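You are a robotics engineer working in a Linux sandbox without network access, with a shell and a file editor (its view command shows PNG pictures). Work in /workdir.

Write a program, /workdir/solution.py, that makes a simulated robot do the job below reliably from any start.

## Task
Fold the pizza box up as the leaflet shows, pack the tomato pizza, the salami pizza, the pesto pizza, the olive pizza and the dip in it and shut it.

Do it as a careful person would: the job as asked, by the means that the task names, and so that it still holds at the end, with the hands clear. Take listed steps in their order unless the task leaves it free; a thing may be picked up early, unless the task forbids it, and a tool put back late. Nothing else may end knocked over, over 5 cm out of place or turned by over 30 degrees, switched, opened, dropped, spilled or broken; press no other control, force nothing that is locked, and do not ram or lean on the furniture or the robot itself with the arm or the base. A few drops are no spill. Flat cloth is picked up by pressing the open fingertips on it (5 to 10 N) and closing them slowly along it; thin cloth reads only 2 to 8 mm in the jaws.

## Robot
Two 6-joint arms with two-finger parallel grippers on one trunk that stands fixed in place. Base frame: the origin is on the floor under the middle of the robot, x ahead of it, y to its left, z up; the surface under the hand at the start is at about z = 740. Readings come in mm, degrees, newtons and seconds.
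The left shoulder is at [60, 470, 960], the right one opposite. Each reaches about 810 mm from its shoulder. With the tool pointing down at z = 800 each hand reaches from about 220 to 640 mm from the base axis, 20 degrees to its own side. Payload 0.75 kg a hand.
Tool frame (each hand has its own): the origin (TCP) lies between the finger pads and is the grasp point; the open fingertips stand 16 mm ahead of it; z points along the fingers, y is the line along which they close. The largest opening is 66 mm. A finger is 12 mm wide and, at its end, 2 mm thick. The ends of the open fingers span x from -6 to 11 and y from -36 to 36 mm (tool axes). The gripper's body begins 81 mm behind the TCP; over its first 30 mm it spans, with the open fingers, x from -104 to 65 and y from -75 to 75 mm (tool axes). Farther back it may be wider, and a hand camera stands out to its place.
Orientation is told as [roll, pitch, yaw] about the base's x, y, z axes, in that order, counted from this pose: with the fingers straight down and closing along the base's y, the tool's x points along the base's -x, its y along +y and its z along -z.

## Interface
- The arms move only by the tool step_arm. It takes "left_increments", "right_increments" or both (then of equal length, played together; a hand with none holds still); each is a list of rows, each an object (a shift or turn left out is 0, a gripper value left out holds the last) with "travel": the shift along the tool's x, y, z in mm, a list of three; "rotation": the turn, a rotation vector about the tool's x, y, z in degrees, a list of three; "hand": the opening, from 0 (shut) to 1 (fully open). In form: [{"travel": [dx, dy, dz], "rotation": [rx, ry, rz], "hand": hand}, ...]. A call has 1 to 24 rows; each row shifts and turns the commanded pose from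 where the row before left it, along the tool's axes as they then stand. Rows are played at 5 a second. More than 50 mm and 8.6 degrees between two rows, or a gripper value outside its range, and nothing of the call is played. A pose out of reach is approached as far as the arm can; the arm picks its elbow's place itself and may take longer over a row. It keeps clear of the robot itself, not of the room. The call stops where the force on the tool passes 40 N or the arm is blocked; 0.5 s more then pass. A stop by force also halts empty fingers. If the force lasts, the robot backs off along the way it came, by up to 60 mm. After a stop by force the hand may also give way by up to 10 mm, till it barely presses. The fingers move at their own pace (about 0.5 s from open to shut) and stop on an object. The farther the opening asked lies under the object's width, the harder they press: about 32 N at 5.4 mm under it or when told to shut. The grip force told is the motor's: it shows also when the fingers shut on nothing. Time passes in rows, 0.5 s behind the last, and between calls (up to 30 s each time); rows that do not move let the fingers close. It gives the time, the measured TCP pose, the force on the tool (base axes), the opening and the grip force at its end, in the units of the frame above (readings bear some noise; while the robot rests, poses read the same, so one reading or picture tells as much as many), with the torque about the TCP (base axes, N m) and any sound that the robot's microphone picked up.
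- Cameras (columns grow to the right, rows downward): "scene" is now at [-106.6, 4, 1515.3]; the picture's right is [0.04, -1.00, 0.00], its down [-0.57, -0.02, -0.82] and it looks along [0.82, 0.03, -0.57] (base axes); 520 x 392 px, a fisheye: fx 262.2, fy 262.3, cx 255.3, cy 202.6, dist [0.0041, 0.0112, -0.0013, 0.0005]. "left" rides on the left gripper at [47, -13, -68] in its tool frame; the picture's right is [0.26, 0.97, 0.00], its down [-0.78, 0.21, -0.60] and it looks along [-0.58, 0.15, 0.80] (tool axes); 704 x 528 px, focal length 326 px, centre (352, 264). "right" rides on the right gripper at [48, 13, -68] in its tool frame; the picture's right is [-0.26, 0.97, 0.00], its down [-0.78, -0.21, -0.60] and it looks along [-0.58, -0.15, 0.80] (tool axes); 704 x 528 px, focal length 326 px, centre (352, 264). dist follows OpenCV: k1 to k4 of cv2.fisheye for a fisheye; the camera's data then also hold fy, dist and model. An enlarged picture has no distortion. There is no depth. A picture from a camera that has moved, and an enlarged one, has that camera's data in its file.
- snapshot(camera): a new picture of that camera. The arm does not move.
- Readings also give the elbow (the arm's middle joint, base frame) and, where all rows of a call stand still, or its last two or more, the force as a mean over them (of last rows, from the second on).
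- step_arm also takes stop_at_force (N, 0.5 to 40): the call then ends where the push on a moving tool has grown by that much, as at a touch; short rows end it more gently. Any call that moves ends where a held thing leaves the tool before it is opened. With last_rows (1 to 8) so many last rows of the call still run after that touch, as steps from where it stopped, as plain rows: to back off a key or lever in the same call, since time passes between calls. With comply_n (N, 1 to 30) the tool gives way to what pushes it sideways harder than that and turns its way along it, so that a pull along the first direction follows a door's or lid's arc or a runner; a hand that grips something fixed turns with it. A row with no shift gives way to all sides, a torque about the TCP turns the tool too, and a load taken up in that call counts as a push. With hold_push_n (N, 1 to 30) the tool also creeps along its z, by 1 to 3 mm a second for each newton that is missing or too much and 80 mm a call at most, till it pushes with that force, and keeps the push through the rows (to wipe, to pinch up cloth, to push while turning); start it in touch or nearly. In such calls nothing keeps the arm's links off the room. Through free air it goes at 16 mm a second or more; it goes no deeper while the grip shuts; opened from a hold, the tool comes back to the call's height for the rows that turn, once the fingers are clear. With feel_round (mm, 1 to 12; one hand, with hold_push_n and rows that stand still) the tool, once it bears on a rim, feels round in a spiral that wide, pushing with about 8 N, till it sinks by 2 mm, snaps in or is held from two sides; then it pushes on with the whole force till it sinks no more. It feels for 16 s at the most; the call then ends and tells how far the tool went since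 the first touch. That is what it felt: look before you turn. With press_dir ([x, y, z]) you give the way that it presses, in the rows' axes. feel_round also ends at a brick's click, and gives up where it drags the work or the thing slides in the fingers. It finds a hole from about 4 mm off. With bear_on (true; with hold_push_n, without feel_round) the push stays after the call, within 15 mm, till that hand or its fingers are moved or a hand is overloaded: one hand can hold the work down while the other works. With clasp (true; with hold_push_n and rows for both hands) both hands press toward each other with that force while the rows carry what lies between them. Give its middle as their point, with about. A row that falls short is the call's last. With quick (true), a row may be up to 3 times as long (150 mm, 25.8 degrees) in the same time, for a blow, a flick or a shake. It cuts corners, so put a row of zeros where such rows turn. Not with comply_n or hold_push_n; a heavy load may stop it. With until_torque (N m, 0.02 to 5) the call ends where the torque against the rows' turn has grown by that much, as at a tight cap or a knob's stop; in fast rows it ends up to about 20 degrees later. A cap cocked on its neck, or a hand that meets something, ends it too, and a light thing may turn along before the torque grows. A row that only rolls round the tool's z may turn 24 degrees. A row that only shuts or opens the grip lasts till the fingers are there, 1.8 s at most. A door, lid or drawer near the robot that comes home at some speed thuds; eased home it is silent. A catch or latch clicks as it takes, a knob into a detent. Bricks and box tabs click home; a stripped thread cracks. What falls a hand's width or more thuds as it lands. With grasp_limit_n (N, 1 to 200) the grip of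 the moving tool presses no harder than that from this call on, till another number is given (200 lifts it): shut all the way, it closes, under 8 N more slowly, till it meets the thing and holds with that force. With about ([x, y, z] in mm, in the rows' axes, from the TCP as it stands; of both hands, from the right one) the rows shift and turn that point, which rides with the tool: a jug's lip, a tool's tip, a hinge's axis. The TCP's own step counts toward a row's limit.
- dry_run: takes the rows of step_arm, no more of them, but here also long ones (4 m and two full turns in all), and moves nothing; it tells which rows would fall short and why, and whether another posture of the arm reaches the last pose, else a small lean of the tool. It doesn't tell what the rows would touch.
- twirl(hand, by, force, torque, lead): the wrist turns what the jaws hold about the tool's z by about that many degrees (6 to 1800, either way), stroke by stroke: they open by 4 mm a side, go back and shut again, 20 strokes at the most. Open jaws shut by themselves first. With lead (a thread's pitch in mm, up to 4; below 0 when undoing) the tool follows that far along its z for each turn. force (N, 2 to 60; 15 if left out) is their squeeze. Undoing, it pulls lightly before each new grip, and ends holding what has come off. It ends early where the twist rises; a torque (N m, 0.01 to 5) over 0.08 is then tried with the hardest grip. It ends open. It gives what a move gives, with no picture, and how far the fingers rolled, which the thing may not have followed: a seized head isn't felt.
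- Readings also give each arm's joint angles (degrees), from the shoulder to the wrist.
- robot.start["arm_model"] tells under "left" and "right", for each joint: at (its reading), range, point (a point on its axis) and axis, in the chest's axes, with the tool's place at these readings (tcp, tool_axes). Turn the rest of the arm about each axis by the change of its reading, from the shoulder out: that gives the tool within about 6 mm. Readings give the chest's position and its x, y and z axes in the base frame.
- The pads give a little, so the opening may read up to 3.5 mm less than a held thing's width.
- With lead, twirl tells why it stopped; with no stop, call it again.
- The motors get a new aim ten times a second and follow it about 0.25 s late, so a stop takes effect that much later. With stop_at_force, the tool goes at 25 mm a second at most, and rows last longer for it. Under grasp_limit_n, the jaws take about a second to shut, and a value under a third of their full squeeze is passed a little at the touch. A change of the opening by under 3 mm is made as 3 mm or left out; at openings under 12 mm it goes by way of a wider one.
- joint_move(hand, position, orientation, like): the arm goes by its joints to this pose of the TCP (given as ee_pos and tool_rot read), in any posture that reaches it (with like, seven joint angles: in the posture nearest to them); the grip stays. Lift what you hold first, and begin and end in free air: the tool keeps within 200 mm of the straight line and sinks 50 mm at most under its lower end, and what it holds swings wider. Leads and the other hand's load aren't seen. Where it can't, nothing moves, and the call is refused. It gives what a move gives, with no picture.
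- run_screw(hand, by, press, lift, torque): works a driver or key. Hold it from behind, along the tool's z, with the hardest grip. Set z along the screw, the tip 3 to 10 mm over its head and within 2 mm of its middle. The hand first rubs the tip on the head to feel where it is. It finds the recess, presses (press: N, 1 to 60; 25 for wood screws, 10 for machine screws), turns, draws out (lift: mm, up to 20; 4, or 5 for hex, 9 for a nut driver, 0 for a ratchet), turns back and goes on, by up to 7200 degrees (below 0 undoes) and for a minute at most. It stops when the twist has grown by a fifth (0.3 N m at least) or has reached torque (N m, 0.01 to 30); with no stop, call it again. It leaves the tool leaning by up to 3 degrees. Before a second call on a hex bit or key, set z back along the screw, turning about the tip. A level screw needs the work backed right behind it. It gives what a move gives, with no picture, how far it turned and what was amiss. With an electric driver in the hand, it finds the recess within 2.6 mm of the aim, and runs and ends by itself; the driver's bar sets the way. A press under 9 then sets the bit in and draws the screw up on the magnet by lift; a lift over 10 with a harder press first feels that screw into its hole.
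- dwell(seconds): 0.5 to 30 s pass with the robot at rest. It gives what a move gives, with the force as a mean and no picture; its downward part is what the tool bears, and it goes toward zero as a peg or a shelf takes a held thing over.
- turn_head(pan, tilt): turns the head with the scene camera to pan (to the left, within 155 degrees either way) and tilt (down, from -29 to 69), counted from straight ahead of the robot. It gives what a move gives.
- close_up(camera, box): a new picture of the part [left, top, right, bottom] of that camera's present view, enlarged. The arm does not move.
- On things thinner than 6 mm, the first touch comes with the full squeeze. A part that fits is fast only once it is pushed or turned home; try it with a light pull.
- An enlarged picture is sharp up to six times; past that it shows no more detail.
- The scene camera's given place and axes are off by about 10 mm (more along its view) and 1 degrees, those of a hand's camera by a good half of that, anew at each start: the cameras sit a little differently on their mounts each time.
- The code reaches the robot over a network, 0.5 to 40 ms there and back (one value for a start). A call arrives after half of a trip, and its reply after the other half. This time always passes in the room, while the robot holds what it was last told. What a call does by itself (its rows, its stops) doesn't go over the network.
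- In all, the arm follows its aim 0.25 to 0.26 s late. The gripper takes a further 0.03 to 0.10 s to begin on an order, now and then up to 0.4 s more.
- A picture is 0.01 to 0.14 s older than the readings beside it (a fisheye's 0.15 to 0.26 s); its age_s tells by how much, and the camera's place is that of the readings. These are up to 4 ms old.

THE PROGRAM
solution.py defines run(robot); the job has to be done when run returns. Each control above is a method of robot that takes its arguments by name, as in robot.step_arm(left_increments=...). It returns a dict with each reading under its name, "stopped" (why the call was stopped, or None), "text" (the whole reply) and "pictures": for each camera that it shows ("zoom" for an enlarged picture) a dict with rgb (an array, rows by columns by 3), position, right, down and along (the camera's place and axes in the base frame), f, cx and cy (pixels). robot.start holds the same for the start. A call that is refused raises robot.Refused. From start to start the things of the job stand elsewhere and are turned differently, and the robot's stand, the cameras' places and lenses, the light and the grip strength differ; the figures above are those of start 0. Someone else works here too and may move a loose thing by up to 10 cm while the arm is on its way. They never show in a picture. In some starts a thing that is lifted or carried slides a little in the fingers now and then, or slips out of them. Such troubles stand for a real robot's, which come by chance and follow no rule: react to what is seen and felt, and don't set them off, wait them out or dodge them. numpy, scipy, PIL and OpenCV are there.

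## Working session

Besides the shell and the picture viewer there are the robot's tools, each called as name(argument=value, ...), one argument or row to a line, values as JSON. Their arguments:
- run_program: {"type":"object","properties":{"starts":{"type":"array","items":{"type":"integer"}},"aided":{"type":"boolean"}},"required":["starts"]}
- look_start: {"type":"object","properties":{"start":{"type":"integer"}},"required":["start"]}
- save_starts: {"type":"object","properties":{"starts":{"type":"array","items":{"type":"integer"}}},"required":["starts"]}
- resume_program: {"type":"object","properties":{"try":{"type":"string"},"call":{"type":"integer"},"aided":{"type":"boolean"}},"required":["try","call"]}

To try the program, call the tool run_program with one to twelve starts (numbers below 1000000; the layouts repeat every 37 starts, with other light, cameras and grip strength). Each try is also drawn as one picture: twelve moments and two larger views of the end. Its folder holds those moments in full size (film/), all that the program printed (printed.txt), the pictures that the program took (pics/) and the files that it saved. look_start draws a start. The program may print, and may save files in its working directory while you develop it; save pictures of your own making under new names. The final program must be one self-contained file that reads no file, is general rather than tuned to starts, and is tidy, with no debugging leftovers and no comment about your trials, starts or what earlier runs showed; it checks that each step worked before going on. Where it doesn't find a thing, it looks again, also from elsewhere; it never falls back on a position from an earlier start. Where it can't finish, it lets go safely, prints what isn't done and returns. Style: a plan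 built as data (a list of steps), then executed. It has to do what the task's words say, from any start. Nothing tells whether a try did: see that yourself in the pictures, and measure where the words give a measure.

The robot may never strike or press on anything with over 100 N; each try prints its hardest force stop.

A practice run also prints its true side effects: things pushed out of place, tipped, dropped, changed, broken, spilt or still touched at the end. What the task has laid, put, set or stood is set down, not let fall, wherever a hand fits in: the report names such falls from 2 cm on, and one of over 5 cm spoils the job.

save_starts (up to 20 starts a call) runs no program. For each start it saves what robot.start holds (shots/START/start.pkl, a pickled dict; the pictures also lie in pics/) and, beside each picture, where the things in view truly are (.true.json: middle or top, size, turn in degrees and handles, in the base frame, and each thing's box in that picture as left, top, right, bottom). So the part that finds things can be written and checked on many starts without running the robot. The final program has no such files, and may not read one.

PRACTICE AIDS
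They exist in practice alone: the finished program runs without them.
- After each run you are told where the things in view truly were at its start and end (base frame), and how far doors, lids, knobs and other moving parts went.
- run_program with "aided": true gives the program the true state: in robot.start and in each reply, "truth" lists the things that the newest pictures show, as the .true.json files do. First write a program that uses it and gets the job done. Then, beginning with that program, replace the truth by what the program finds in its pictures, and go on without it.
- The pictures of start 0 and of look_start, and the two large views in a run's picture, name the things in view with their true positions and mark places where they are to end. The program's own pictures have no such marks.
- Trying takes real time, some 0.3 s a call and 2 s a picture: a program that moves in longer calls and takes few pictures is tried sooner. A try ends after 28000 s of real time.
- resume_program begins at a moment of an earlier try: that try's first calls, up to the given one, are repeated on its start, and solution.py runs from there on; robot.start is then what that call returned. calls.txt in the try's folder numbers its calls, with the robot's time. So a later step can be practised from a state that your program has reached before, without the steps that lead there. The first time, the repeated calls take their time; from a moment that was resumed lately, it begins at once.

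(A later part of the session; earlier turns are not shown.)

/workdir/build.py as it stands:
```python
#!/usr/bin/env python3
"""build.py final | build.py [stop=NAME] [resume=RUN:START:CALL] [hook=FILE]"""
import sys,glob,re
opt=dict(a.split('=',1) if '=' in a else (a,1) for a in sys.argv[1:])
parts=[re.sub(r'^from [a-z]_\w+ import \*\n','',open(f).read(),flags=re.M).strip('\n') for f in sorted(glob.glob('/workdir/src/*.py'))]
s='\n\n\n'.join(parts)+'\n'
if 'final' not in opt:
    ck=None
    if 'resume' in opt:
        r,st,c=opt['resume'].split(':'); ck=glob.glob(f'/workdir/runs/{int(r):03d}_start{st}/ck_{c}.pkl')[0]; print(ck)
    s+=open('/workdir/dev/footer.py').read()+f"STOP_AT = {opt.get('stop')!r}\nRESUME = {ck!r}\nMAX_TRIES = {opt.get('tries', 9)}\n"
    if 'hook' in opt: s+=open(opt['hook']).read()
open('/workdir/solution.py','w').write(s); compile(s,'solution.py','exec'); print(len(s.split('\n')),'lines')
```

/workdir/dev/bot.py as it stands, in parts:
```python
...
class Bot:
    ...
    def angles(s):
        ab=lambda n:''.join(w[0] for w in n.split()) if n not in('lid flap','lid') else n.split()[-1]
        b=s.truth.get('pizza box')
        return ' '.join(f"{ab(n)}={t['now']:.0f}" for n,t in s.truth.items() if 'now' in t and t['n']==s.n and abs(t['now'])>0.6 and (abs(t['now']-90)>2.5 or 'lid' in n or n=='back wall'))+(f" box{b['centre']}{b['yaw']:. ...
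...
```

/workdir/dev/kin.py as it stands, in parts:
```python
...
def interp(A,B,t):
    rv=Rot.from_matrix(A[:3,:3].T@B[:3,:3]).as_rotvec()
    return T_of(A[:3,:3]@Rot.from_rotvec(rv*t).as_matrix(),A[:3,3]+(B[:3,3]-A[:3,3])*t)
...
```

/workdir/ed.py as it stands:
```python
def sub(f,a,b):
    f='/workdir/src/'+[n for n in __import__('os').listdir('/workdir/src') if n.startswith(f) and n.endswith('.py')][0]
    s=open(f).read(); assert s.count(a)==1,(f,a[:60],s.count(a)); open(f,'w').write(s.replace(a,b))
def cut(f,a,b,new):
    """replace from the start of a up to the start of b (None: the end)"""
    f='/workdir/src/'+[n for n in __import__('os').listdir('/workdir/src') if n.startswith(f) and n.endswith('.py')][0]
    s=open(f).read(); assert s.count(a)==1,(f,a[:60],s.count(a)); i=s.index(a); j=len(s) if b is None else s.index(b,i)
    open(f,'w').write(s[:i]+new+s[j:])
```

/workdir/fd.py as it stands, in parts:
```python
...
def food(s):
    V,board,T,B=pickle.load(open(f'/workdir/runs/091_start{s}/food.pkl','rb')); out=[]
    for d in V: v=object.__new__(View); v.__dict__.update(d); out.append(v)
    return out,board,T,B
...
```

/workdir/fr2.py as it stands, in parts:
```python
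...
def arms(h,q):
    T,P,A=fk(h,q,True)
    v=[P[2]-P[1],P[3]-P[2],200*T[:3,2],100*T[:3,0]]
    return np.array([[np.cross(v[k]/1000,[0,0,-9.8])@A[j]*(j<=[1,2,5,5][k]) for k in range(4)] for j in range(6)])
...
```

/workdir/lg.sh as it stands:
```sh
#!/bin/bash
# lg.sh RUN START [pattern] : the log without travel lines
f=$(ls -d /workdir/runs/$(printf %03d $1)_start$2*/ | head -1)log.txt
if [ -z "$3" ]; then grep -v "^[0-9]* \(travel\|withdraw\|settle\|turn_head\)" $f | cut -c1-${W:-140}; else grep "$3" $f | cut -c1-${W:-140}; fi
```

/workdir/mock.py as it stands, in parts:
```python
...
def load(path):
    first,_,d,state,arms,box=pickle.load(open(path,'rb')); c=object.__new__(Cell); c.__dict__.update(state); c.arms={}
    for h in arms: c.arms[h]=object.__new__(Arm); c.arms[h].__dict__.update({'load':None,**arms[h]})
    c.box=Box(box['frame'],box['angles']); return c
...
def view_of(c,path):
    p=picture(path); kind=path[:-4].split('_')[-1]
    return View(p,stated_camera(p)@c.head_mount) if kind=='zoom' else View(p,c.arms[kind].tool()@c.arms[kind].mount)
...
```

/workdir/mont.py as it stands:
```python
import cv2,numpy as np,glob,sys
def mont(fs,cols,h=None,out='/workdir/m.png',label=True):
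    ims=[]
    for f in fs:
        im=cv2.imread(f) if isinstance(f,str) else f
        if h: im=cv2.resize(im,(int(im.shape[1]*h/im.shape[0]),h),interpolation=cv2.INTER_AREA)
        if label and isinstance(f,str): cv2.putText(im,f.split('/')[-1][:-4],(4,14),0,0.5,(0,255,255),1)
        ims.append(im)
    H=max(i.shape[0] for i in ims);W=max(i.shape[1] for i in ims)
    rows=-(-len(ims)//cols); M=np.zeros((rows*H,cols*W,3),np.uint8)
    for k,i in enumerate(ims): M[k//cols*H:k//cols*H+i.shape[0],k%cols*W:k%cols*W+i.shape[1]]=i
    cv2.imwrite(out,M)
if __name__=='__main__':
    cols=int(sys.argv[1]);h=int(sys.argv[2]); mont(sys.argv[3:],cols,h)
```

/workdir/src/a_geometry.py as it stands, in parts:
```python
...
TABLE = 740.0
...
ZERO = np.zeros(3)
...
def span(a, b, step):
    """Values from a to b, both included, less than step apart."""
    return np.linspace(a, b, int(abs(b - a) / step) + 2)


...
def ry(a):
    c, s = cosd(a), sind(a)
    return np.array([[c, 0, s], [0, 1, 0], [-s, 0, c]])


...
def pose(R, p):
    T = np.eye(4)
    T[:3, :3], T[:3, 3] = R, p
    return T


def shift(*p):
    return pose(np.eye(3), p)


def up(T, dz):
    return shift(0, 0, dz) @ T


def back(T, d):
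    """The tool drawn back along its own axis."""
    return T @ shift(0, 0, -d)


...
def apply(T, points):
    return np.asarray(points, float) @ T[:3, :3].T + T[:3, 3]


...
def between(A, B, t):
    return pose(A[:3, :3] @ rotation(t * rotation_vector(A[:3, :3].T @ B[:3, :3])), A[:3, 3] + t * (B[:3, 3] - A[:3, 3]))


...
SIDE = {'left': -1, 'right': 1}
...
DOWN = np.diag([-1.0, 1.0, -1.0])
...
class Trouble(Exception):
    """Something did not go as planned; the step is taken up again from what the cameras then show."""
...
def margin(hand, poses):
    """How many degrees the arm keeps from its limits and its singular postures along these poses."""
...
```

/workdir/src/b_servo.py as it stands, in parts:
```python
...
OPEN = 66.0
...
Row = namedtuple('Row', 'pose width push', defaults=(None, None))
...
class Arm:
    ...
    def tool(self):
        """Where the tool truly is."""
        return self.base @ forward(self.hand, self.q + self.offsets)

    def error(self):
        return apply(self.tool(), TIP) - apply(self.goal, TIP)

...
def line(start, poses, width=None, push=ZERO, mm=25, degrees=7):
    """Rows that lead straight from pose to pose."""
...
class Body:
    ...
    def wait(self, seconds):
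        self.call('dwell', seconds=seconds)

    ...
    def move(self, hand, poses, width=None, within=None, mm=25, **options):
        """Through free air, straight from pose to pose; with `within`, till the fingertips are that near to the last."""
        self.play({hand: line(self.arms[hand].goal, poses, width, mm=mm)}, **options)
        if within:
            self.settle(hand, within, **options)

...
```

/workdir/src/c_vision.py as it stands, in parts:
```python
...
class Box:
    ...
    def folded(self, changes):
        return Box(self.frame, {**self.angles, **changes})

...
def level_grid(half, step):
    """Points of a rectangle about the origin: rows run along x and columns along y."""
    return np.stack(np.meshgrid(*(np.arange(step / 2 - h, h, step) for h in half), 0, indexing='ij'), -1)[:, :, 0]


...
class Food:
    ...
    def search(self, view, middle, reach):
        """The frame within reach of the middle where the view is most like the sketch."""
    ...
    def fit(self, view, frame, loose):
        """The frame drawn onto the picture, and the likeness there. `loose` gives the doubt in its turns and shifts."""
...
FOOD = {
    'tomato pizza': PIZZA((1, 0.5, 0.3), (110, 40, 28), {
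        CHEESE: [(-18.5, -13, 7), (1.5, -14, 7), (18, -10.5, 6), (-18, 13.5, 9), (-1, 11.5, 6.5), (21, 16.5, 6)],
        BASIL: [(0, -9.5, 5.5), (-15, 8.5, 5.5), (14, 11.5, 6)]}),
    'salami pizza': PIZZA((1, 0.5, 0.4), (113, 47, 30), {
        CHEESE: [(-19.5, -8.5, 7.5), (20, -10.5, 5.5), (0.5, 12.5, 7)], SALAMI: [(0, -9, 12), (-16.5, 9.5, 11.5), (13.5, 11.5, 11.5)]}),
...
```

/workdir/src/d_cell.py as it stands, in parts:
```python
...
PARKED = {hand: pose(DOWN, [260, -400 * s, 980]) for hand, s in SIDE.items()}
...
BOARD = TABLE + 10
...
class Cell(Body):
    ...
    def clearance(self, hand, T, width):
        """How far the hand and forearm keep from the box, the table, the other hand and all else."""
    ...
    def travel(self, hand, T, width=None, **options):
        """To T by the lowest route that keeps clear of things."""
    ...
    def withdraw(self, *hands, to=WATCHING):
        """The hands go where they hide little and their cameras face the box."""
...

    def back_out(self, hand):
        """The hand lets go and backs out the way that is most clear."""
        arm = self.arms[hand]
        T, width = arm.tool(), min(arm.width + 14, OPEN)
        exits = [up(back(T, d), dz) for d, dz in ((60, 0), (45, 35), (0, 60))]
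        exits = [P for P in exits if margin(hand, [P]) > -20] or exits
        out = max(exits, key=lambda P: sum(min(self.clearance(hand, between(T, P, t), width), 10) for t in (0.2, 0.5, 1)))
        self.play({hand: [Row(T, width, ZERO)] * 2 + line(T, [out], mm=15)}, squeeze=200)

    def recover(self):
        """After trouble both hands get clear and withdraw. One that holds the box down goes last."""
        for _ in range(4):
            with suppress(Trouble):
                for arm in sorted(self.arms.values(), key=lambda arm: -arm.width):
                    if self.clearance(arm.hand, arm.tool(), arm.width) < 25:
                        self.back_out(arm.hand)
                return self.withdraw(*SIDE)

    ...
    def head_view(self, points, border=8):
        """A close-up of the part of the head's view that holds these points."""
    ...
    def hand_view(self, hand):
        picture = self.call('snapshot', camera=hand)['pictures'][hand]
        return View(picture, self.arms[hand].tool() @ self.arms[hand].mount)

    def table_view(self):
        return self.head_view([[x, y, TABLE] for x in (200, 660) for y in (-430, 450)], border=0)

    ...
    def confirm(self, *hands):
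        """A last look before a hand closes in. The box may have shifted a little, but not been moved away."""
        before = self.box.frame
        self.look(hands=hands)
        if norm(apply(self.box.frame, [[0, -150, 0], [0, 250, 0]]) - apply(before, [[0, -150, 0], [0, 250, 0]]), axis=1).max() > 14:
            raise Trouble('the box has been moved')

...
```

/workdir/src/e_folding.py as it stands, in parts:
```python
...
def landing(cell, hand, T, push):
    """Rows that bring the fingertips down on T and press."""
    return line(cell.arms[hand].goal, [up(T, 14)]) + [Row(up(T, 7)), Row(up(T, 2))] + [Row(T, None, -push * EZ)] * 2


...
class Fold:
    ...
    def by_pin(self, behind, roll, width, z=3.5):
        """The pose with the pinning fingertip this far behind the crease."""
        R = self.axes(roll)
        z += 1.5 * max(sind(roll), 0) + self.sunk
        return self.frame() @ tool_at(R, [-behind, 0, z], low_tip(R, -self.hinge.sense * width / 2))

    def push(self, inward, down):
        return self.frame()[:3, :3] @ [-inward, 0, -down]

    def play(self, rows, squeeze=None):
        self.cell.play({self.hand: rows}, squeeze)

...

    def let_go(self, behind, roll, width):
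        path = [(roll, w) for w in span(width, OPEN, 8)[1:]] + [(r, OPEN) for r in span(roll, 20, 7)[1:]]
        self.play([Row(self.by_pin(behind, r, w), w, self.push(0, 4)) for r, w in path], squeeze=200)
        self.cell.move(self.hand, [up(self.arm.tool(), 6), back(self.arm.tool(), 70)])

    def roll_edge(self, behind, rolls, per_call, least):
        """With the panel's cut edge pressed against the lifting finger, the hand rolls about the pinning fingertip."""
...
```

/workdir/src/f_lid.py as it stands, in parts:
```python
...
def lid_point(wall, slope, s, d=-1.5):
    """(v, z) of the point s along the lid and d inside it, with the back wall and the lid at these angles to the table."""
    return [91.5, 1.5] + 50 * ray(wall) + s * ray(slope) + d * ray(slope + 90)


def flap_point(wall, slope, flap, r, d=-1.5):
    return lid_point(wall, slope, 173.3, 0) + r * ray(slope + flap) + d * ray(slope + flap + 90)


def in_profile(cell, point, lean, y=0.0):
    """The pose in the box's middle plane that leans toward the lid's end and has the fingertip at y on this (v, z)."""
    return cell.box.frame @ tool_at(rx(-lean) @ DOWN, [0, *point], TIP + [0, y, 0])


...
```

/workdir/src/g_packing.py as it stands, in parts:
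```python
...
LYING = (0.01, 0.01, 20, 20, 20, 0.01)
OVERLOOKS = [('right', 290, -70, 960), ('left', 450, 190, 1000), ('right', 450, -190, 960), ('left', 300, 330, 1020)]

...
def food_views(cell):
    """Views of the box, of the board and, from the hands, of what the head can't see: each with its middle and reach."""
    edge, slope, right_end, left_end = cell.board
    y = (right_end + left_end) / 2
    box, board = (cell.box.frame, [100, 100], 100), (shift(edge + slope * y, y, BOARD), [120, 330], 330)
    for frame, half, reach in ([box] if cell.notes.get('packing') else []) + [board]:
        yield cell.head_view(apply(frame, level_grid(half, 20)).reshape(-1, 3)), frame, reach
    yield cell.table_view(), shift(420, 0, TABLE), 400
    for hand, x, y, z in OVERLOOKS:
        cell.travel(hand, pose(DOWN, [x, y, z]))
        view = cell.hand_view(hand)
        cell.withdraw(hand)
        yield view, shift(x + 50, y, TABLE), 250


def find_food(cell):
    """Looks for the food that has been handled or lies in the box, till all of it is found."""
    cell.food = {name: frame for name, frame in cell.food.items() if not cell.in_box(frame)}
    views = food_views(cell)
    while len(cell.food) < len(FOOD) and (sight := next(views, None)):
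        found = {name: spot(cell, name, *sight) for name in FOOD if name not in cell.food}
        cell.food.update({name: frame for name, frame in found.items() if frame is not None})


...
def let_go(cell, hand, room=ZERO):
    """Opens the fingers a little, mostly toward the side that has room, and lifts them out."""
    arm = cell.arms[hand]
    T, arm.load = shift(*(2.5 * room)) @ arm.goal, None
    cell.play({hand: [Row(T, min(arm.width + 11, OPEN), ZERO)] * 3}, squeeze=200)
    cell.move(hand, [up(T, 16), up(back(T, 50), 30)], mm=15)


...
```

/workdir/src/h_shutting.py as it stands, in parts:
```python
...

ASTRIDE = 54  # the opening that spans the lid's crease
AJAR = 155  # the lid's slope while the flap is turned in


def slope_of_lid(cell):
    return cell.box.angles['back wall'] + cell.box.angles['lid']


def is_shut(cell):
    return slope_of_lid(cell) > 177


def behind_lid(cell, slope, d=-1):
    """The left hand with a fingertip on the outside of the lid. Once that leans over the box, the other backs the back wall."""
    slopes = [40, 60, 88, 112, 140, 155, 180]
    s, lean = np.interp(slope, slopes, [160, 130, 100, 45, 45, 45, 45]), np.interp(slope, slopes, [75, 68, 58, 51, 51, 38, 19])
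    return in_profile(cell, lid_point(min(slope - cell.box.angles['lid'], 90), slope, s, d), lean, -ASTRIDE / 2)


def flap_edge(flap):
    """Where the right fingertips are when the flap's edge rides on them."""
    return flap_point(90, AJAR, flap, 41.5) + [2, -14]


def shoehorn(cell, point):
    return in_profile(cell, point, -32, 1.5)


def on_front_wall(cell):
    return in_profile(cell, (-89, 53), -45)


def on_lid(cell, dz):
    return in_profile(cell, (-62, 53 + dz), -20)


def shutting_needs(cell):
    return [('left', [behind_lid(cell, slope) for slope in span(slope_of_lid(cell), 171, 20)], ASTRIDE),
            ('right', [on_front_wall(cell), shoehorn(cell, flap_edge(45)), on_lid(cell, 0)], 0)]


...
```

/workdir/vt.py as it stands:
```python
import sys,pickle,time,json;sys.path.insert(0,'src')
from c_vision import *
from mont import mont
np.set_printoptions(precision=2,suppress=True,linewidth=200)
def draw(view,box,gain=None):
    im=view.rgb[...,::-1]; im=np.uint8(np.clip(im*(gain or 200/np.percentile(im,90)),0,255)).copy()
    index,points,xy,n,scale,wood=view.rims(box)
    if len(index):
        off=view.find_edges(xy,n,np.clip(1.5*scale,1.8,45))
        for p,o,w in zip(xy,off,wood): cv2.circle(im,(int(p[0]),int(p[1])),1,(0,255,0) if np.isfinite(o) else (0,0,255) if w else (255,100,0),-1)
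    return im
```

```bash
cd /workdir; for s in 6 8 9; do echo "--- $s"; grep -B6 -A2 "passed its limit" runs/099_start$s/log.txt | sed 's/stopped in row \([0-9]*\).*/STOP\1/' | cut -c1-135 | head -${N:-40}; done | grep -v "^[0-9]* travel" | head -90
```

```text
--- 6
228 LOOK [372.  -29.6 740. ] 11.3 d[-2.   1.4] 0.3 m508/0 rms0.31 ns=34.5(38)
229 come_down r:e[-0.1 -0.2  0.9] F[1. 1. 1.] w58.1 g0.1  
230 come_down r:e[-0.3 -0.5 -0.9] F[-0. -2. 17.] w57.7 g0.0  
231 stroke r:e[-0.9 -0.5 -0.3] F[-3. -4. 21.] w49.6 g0.0  
232 stroke r:e[-1.9 -1.1  0.4] F[-5. -5. 23.] w48.5 g0.0 ns=54 box374,-31,741,11,0 
233 stroke r:e[-3.1 -0.6  0.6] F[-7. -5. 25.] w39.6 g12.9 ns=71 box378,-29,742,11,0 
234 stroke r:e[-7.1 -1.7  1. ] F[4. 3. 5.] w42.2 g9.3 ns=73 box379,-30,742,11,0 STOP3
235 back_out r:e[-4.1 -1.2 -3.7] F[-4. -4.  0.] w55.9 g0.0 ns=39 box389,-27,742,11,0 tom569,228,759,-91,0 sal562,130,759,-96,0 pes555,3
--
305 stroke r:e[ 0.9 -1.3 -0.1] F[ 6.  4. 13.] w50.3 g0.1 fs=93 
306 stroke r:e[ 0.7 -1.2  0.5] F[-0. -0. 24.] w40.3 g0.1 fs=117 
307 stroke r:e[ 2.1 -1.8  0.3] F[ 3.  2. 20.] w24.8 g0.0 fs=137 ffe=-7 fbe=-7 box367,-34,741,3,0 
308 stroke r:e[ 2.  -1.4  1.3] F[-1. -0. 18.] w19.2 g10.9 fs=147 ffe=-28 fbe=-28 box367,-34,741,4,0 
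309 hold r:e[ 2.  -1.4  1.2] F[-3.  0. 22.] w18.9 g10.4  
310 hold fs=150 ffe=-42 fbe=-42 
311 let_go r:e[-22.9  -3.1  -1.6] F[-2. -2.  5.] w23.7 g0.6 fs=139 ffe=-18 fbe=-18 box366,-35,742,4,0 STOP2
312 back_out r:e[-0.3 -2.1 -5. ] F[ 2.  4. -2.] w38.5 g1.9 bw=-22 fs=120 ffe=-19 fbe=-19 box327,-38,796,4,1 
--- 8
128 LOOK [338.4 -51.1 740. ] -7.9 d[-1.6 -1.1] 0.1 m538/0 rms0.27
129 come_down r:e[-0.6 -0.5 -0.1] F[2. 2. 0.] w61.5 g0.0  
130 come_down r:e[-1.2 -1.2 -0.8] F[ 1.  0. 16.] w61.7 g0.5 box340,-50,741,-8,0 
131 bear_down r:e[-1.2 -1.3 -0.2] F[ 1. -1. 23.] w61.3 g0.0  
132 lift_edge r:e[-0.9 -1.2 -0.2] F[ 4.  1. 19.] w54.8 g0.1  
133 roll_edge r:e[-1.5 -1.2 -0.4] F[ 4.  1. 19.] w52.9 g9.8 fs=30 
134 roll_edge r:e[ 1.2 -2.2  1. ] F[ 0. -1.  3.] w56.7 g0.1 fs=21 box335,-49,741,-9,0 STOP3
135 back_out r:e[-1.2  0.  -4.2] F[ 3.  4. -2.] w65.9 g0.1 box333,-48,742,-9,0 
--
225 roll_edge r:e[-1.3 -0.6 -0.4] F[-6. -5. 27.] w53.1 g9.6 ns=28 
226 roll_edge r:e[-1.2 -0.6  0. ] F[-8. -6. 28.] w52.5 g8.5 ns=35 
227 roll_edge r:e[-2.6 -0.6 -0.5] F[-9. -6. 29.] w50.0 g7.9 ns=41 box372,-30,742,6,0 
228 roll_edge r:e[-5.4 -0.7 -0.5] F[-12.  -9.  30.] w47.7 g9.3 ns=42 
229 hold r:e[-5.4 -0.6 -0.6] F[-7. -2. 27.] w47.0 g10.1 box373,-30,742,6,0 
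230 hold  
231 let_go r:e[4.4 1.5 7.3] F[-2. -2. 10.] w58.2 g0.0 ns=20 box375,-29,742,6,0 STOP2
232 back_out r:e[-1.5 -1.1 -3.7] F[-1. -1. -2.] w65.9 g0.1 box377,-28,742,6,0 
--
894 tuck_flap l:e[ 2.6 -2.2  9.8] F[-6. 12. 24.] w54.4 g1.2 flap=95 fbe=90 sal292,12,752,-86,0 dip340,-34,756,-3,0 
895 tuck_flap l:e[ 2.7 -2.3  9.5] F[-6. 13. 26.] w54.6 g1.1  
896 tuck_flap l:e[ 2.8 -2.2  9.3] F[-6. 11. 28.] w54.8 g2.2 lid=68 flap=94 box341,-38,741,3,0 oli387,-80,752,-87,0 
897 tuck_flap l:e[ 2.8 -2.2  9. ] F[-4. 12. 33.] w55.2 g2.9  
898 tuck_flap r:e[0.6 0.6 2. ] F[ 3.  2. -2.] w0.0 g19.1 bw=87 lid=79 flap=87 fbe=90 box340,-39,741,3,0 tom381,17,752,-85,0 pes298,-86,
899 tuck_flap r:e[-0.3 -0.9 -0.3] F[-3. -3.  1.] w0.0 g19.6  
900 shut r:e[ 6.  12.9 34.8] F[-1. -1.  6.] w0.0 g19.8 wt=95 iw=85 bw=86 lid=80 flap=85 STOP13
901 back_out l:e[-1.4  1.9 -4.6] F[ 2. -1. -1.] w65.9 g0.1 flap=54 
902 back_out r:e[-0.1 -0.9 -3. ] F[-0. -0. -2.] w14.1 g0.0 bw=78 lid=58 nbe=89 
--
932 tuck_flap l:e[ 2.7 -2.1  9.7] F[-6. 12. 24.] w54.4 g1.1 pes299,-88,752,-86,0 
933 tuck_flap l:e[ 2.8 -2.3  9.5] F[-4. 12. 26.] w54.6 g1.1 flap=95 oli387,-83,752,-87,0 dip340,-37,756,-4,0 
934 tuck_flap l:e[ 2.5 -2.4  9. ] F[-4. 12. 28.] w54.8 g2.1 lid=69 
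935 tuck_flap l:e[ 2.6 -2.3  8.9] F[-6. 11. 30.] w55.0 g3.2 sal292,9,752,-87,0 
936 tuck_flap r:e[0.1 0.7 1. ] F[ 2.  3. -2.] w0.0 g19.7 bw=87 lid=79 flap=83 box341,-42,741,3,0 tom382,14,752,-85,0 pes298,-89,752,-86
937 tuck_flap r:e[ 0.4 -0.9 -1. ] F[-2. -3.  1.] w0.0 g18.9  
938 shut r:e[ 6.3 12.7 33.5] F[ 0. -1.  4.] w0.0 g19.3 lid=80 flap=78 pes299,-89,752,-86,0 STOP13
939 back_out l:e[-0.5  0.9 -4.8] F[ 1. -1. -2.] w65.9 g0.1 flap=56 
940 back_out r:e[-1.  -1.  -2.6] F[-1. -0. -3.] w14.1 g0.1 bw=78 lid=58 
--
--- 9
243 LOOK [378.1 -32.1 740. ] 6.3 d[4.1 3.9] 0.3 m500/0 rms0.30
244 come_down r:e[ 1.2  0.4 -1.3] F[1. 2. 2.] w66.0 g0.1  
245 settle r:e[1.7 0.7 0.7] F[ 6.  6. -1.] w66.0 g0.1  
246 settle r:e[1.7 0.9 1.8] F[ 3.  3. -2.] w66.0 g0.0  
247 settle r:e[1.3 0.5 1.4] F[ 4.  4. -0.] w66.0 g0.0  
248 come_down r:e[-0.3 -1.2 -1. ] F[-2. -3. -0.] w66.0 g0.0  STOP3
249 back_out r:e[ 0.1  0.1 -1.9] F[-1.  1. -2.] w66.0 g0.0  
```

```bash
cd /workdir; ls runs/099_start9/ck_* | sort -t_ -k3 -n | tail -5; cat > t33.py <<'EOF'
from mock import *
ck=sorted(glob.glob('runs/099_start9/ck_*'),key=lambda f:int(f.split('_')[-1][:-4]))[-1]
c=load(ck); print(c.board,{n:f[:2,3] for n,f in c.food.items()})
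fs=sorted(glob.glob('runs/099_start9/pics/*.png'),key=lambda f:int(f.split('/')[-1].split('_')[0]))[-6:]; print(fs)
for f in fs[:2]:
    v=view_of(c,f)
    for n,xy in (('dip',(569,-360)),('olive pizza',(568,-269))):
        F=FOOD[n].search(v,[*xy,BOARD],30); F,sc=FOOD[n].fit(v,F,LYING); print(n,F[:2,3],round(sc,2))
import os; os.system('python3 mont.py 3 400 '+' '.join(fs))
EOF
python3 t33.py; W=150 ./lg.sh 99 9 | sed -n '/^240 ==== ATTEMPT/,/^260/p;/RESULT.*raise the far/p' | grep "====\|LOOK"| cut -c1-150
```

```text
runs/099_start9/ck_663.pkl
runs/099_start9/ck_682.pkl
runs/099_start9/ck_714.pkl
runs/099_start9/ck_735.pkl
runs/099_start9/ck_756.pkl
(np.float64(537.6650951462003), np.float64(-0.014038993715080534), np.float64(-392.66), np.float64(70.66000000000003)) {'tomato pizza': array([569.58,  31.09]), 'salami pizza': array([571.21, -66.89]), 'pesto pizza': array([ 572.89, -164.48]), 'olive pizza': array([ 574.54, -263.1 ])}
['runs/099_start9/pics/819_zoom.png', 'runs/099_start9/pics/820_zoom.png', 'runs/099_start9/pics/822_right.png', 'runs/099_start9/pics/826_left.png', 'runs/099_start9/pics/830_right.png', 'runs/099_start9/pics/834_left.png']
dip [ 550.73 -391.74] 0.12
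olive pizza [ 574.55 -263.07] 0.94
dip [ 553.76 -391.26] 0.16
olive pizza [ 574.03 -263.38] 0.88
102 ==== RESULT 68 raise the far side fs=14(13)  t172
124 ==== RESULT 102 raise the far side fs=30(30)  t206
145 ==== RESULT 124 raise the far side fs=43(44)  t241
164 ==== RESULT 145 raise the far side fs=68(68) ok t273
240 ==== ATTEMPT square the far side fs=68 ns=69 box374,-36,742,6,0
243 LOOK [378.1 -32.1 740. ] 6.3 d[4.1 3.9] 0.3 m500/0 rms0.30
260 LOOK [377.8 -32.  740. ] 6.3 d[3.8 4. ] 0.3 m889/0 rms0.40 fs=67.0(68) ffe=1.4(-0) fbe=0.2(-0)
```

View /workdir/m.png

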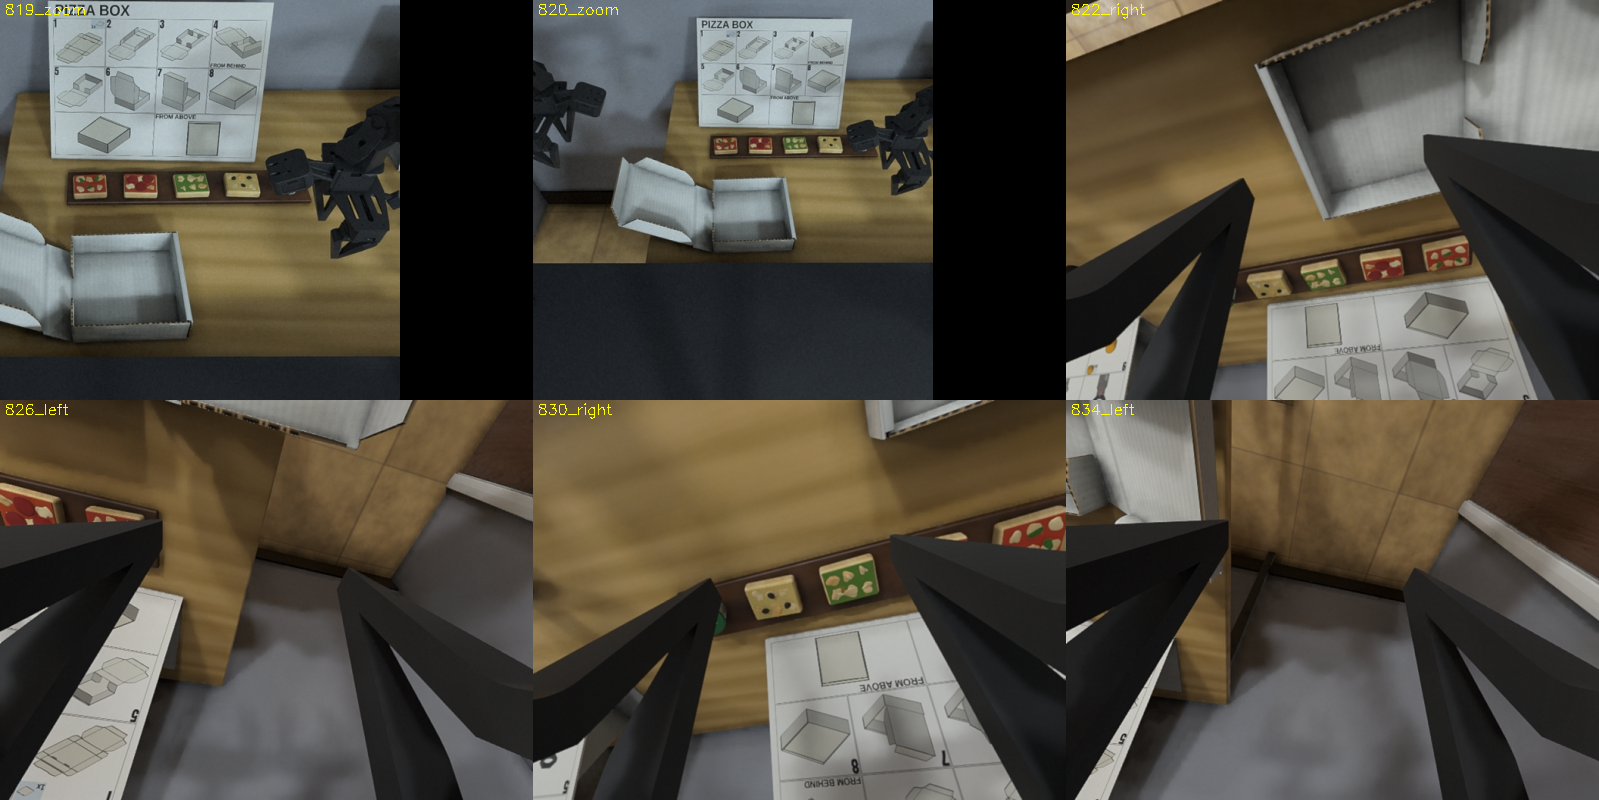

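```bash
cd /workdir; python3 - <<'EOF'
from ed import *
cut('d',"    def back_out(self, hand):","    def recover(self):",'''    def back_out(self, hand):
        """Unless it is shut, the hand opens wide, away from its lower finger. Then it backs out the way that is most clear."""
        arm = self.arms[hand]
        T, widths = arm.tool(), span(arm.width, OPEN if arm.width > 1 else 0, 8)
        poses = [up(T, 2) @ shift(0, np.clip(2 * T[2, 1], -1, 1) * (width - arm.width) / 2, 0) for width in widths]
        opening, T = [Row(P, width, ZERO) for P, width in zip(poses + poses[-1:], [None, *widths])], poses[-1]
        exits = [up(back(T, d), dz) for d, dz in ((60, 0), (45, 35), (0, 60))]
        exits = [P for P in exits if margin(hand, [P]) > -20] or exits
        out = max(exits, key=lambda P: sum(min(self.clearance(hand, between(T, P, t), widths[-1]), 10) for t in (0.2, 0.5, 1)))
        self.play({hand: opening + line(T, [out], mm=15)}, squeeze=200)

''')
cut('e',"    def let_go(self, behind, roll, width):","        self.cell.move(self.hand, [up(self.arm.tool(), 6)",'''    def let_go(self, behind, roll, width):
        """The pinning finger eases off before the jaws open, and they are told late, for they are quicker than the arm."""
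        path = [(roll, w) for w in span(width, OPEN, 8)] + [(r, OPEN) for r in span(roll, 20, 7)[1:]]
        jaws = [None, None] + [w for _, w in path[1:]]
        self.play([Row(self.by_pin(behind, r, w), jaw, self.push(0, 4)) for (r, w), jaw in zip(path, jaws)], squeeze=200)
''')
sub('g',"OVERLOOKS = [('right', 290, -70, 960), ('left', 450, 190, 1000), ('right', 450, -190, 960), ('left', 300, 330, 1020)]",
 "# From where a hand's camera overlooks the table: the hand, its place and how far it points ahead.\nOVERLOOKS = [('right', (290, -70, 960), 0), ('right', (450, -230, 960), 15), ('left', (450, 150, 1000), 15), ('left', (320, 200, 1020), 0)]")
cut('g',"    box, board = (cell.box.frame","def find_food",'''    box, board = (cell.box.frame, [100, 100], 100), (shift(edge + slope * y, y, BOARD), [120, 330], 330)
    for frame, half, reach in ([box] if cell.notes.get('packing') else []) + [board]:
        yield cell.head_view(apply(frame, level_grid(half, 20)).reshape(-1, 3)), frame, reach
        cell.withdraw(*SIDE, to=PARKED)
    yield cell.table_view(), shift(420, 0, TABLE), 420
    for hand, place, ahead in OVERLOOKS:
        cell.travel(hand, pose(ry(-ahead) @ DOWN, place))
        view = cell.hand_view(hand)
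        cell.withdraw(hand, to=PARKED)
        yield view, shift(place[0] + 50, place[1], TABLE), 250


''')
cut('h',"ASTRIDE = 54",None,'''ASTRIDE = 54  # the opening that spans the lid's crease
AJAR = 160  # the lid's slope while the flap is turned in
TUCKED = 166.5  # from this slope on the flap's edge is lower than the front wall's top
TURNED_IN = 104  # the flap's angle as it passes that wall


def slope_of_lid(cell):
    return cell.box.angles['back wall'] + cell.box.angles['lid']


def is_shut(cell):
    return slope_of_lid(cell) > 177


def behind_lid(cell, slope, d=-1):
    """The left hand with a fingertip on the outside of the lid. Once that leans over the box, the other backs the back wall."""
    slopes = [40, 60, 88, 112, 140, 155, 180]
    s, lean = np.interp(slope, slopes, [160, 130, 100, 45, 45, 45, 45]), np.interp(slope, slopes, [75, 68, 58, 51, 51, 38, 19])
    return in_profile(cell, lid_point(min(slope - cell.box.angles['lid'], 90), slope, s, d), lean, -ASTRIDE / 2)


def bearing(cell, slope, down):
    """The row in which the left hand bears on the lid."""
    return Row(behind_lid(cell, slope), None, cell.box.frame[:3, :3] @ [0, -min(0.4 * down, 3), -down])


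def felt_slope(cell, told):
    """The lid's slope, from how far it keeps the left hand above where that was told to go."""
    return told - 1 - 1.2 * cell.arms['left'].error()[2]


def lower_lid(cell, stages, enough):
    """The left hand bears harder, stage by stage (slope, push), till the lid is low enough. Returns the lid's slope."""
    for slope, down in stages:
        cell.play({'left': [bearing(cell, slope - 2, down - 3), bearing(cell, slope, down)]})
        if felt_slope(cell, slope) > enough:
            break
    return felt_slope(cell, slope)


def shoehorn(cell, point):
    return in_profile(cell, point, -32, 1.5)


def flap_edge(slope, flap):
    """Where the right fingertips are when the flap's edge rides on them."""
    return flap_point(90, slope, flap, 41.5) + [1, -9]


def on_front_wall(cell):
    return in_profile(cell, (-89, 53), -45)


def shutting_needs(cell):
    return [('left', [behind_lid(cell, slope) for slope in span(slope_of_lid(cell), 182, 20)], ASTRIDE),
            ('right', [on_front_wall(cell), shoehorn(cell, flap_edge(AJAR, 45))], 0)]


def swing_lid(cell):
    """The right hand holds the front wall down while the left brings the lid over, its wings inside the side walls."""
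    slope = slope_of_lid(cell)
    cell.travel('right', up(on_front_wall(cell), 50), 0)
    cell.confirm()
    cell.play({'right': landing(cell, 'right', on_front_wall(cell), 12)})
    cell.move('left', [behind_lid(cell, slope, -12)], within=1.5)
    for part in np.array_split(span(slope, max(slope, 153), 3), 4):
        cell.move('left', [behind_lid(cell, slope) for slope in part], mm=12)
    cell.box = cell.box.folded({'back wall': 90, 'lid': AJAR - 90})
    cell.move('right', [up(on_front_wall(cell), 6), in_profile(cell, (-128, 65), -40)])


def tuck_flap(cell):
    """The right fingers turn the flap in and guide it past the front wall like a shoehorn, as the left hand lowers the lid."""
    along, flap, inside = cell.box.frame[:3, 1], cell.box.angles['flap'], np.array([-77, 56.5])
    slope = min(lower_lid(cell, [(AJAR, 4), (AJAR, 6), (AJAR, 8)], AJAR - 2.5), AJAR + 1)
    cell.move('right', [shoehorn(cell, flap_edge(slope, flap) - [12, 0])], within=1.5)
    for part in np.array_split(span(flap, TURNED_IN + AJAR - slope, 5), 2):
        shares = np.minimum((part - flap) / 20, 1)
        cell.play({'right': [Row(shoehorn(cell, flap_edge(slope, angle)), None, 4 * t * along) for angle, t in zip(part, shares)],
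                   'left': [bearing(cell, AJAR, 6 + 2 * t) for t in shares]})
    cell.play({'right': [Row(shoehorn(cell, inside))], 'left': [bearing(cell, AJAR + 2, 8)]})
    if lower_lid(cell, [(165, 11), (169, 13), (170, 15), (170, 18), (170, 21), (170, 24)], TUCKED) <= TUCKED:
        raise Trouble('the flap does not go in')
    cell.play({'left': [bearing(cell, 170, 6)]})
    cell.move('right', [shoehorn(cell, (-95, 60))], mm=6)
    cell.move('right', [in_profile(cell, (-125, 100), -30)])


def shut(cell):
    """Swings the lid over and tucks its flap in, unless that is done, and presses it home."""
    cell.travel('left', back(behind_lid(cell, slope_of_lid(cell), -12), 50), ASTRIDE)
    if slope_of_lid(cell) < TUCKED:
        swing_lid(cell)
        tuck_flap(cell)
    else:
        cell.confirm()
        cell.move('left', [behind_lid(cell, slope_of_lid(cell), -4)], within=1.5)
    slope = lower_lid(cell, [(176, 9), (181, 12), (182, 16)], 180)
    cell.box = cell.box.folded({'back wall': 88, 'lid': slope - 88, 'flap': 87})
    cell.wait(6)
    cell.move('left', [back(behind_lid(cell, 182), distance) for distance in (8, 80)])
''')
EOF
cat > t34.py <<'EOF'
from mock import *
c=load('runs/099_start9/ck_756.pkl')
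for h,p,a in OVERLOOKS: T=pose(ry(-a)@DOWN,p); print(h,T[:3,2],round(margin(h,[T])),round(c.clearance(h,T,66)))
EOF
python3 t34.py; ./build.py
```

```text
right [ 0.  0. -1.] 47 150
right [ 0.26  0.   -0.97] 54 151
left [ 0.26  0.   -0.97] 48 95
left [ 0.  0. -1.] 43 94
2290 lines
```

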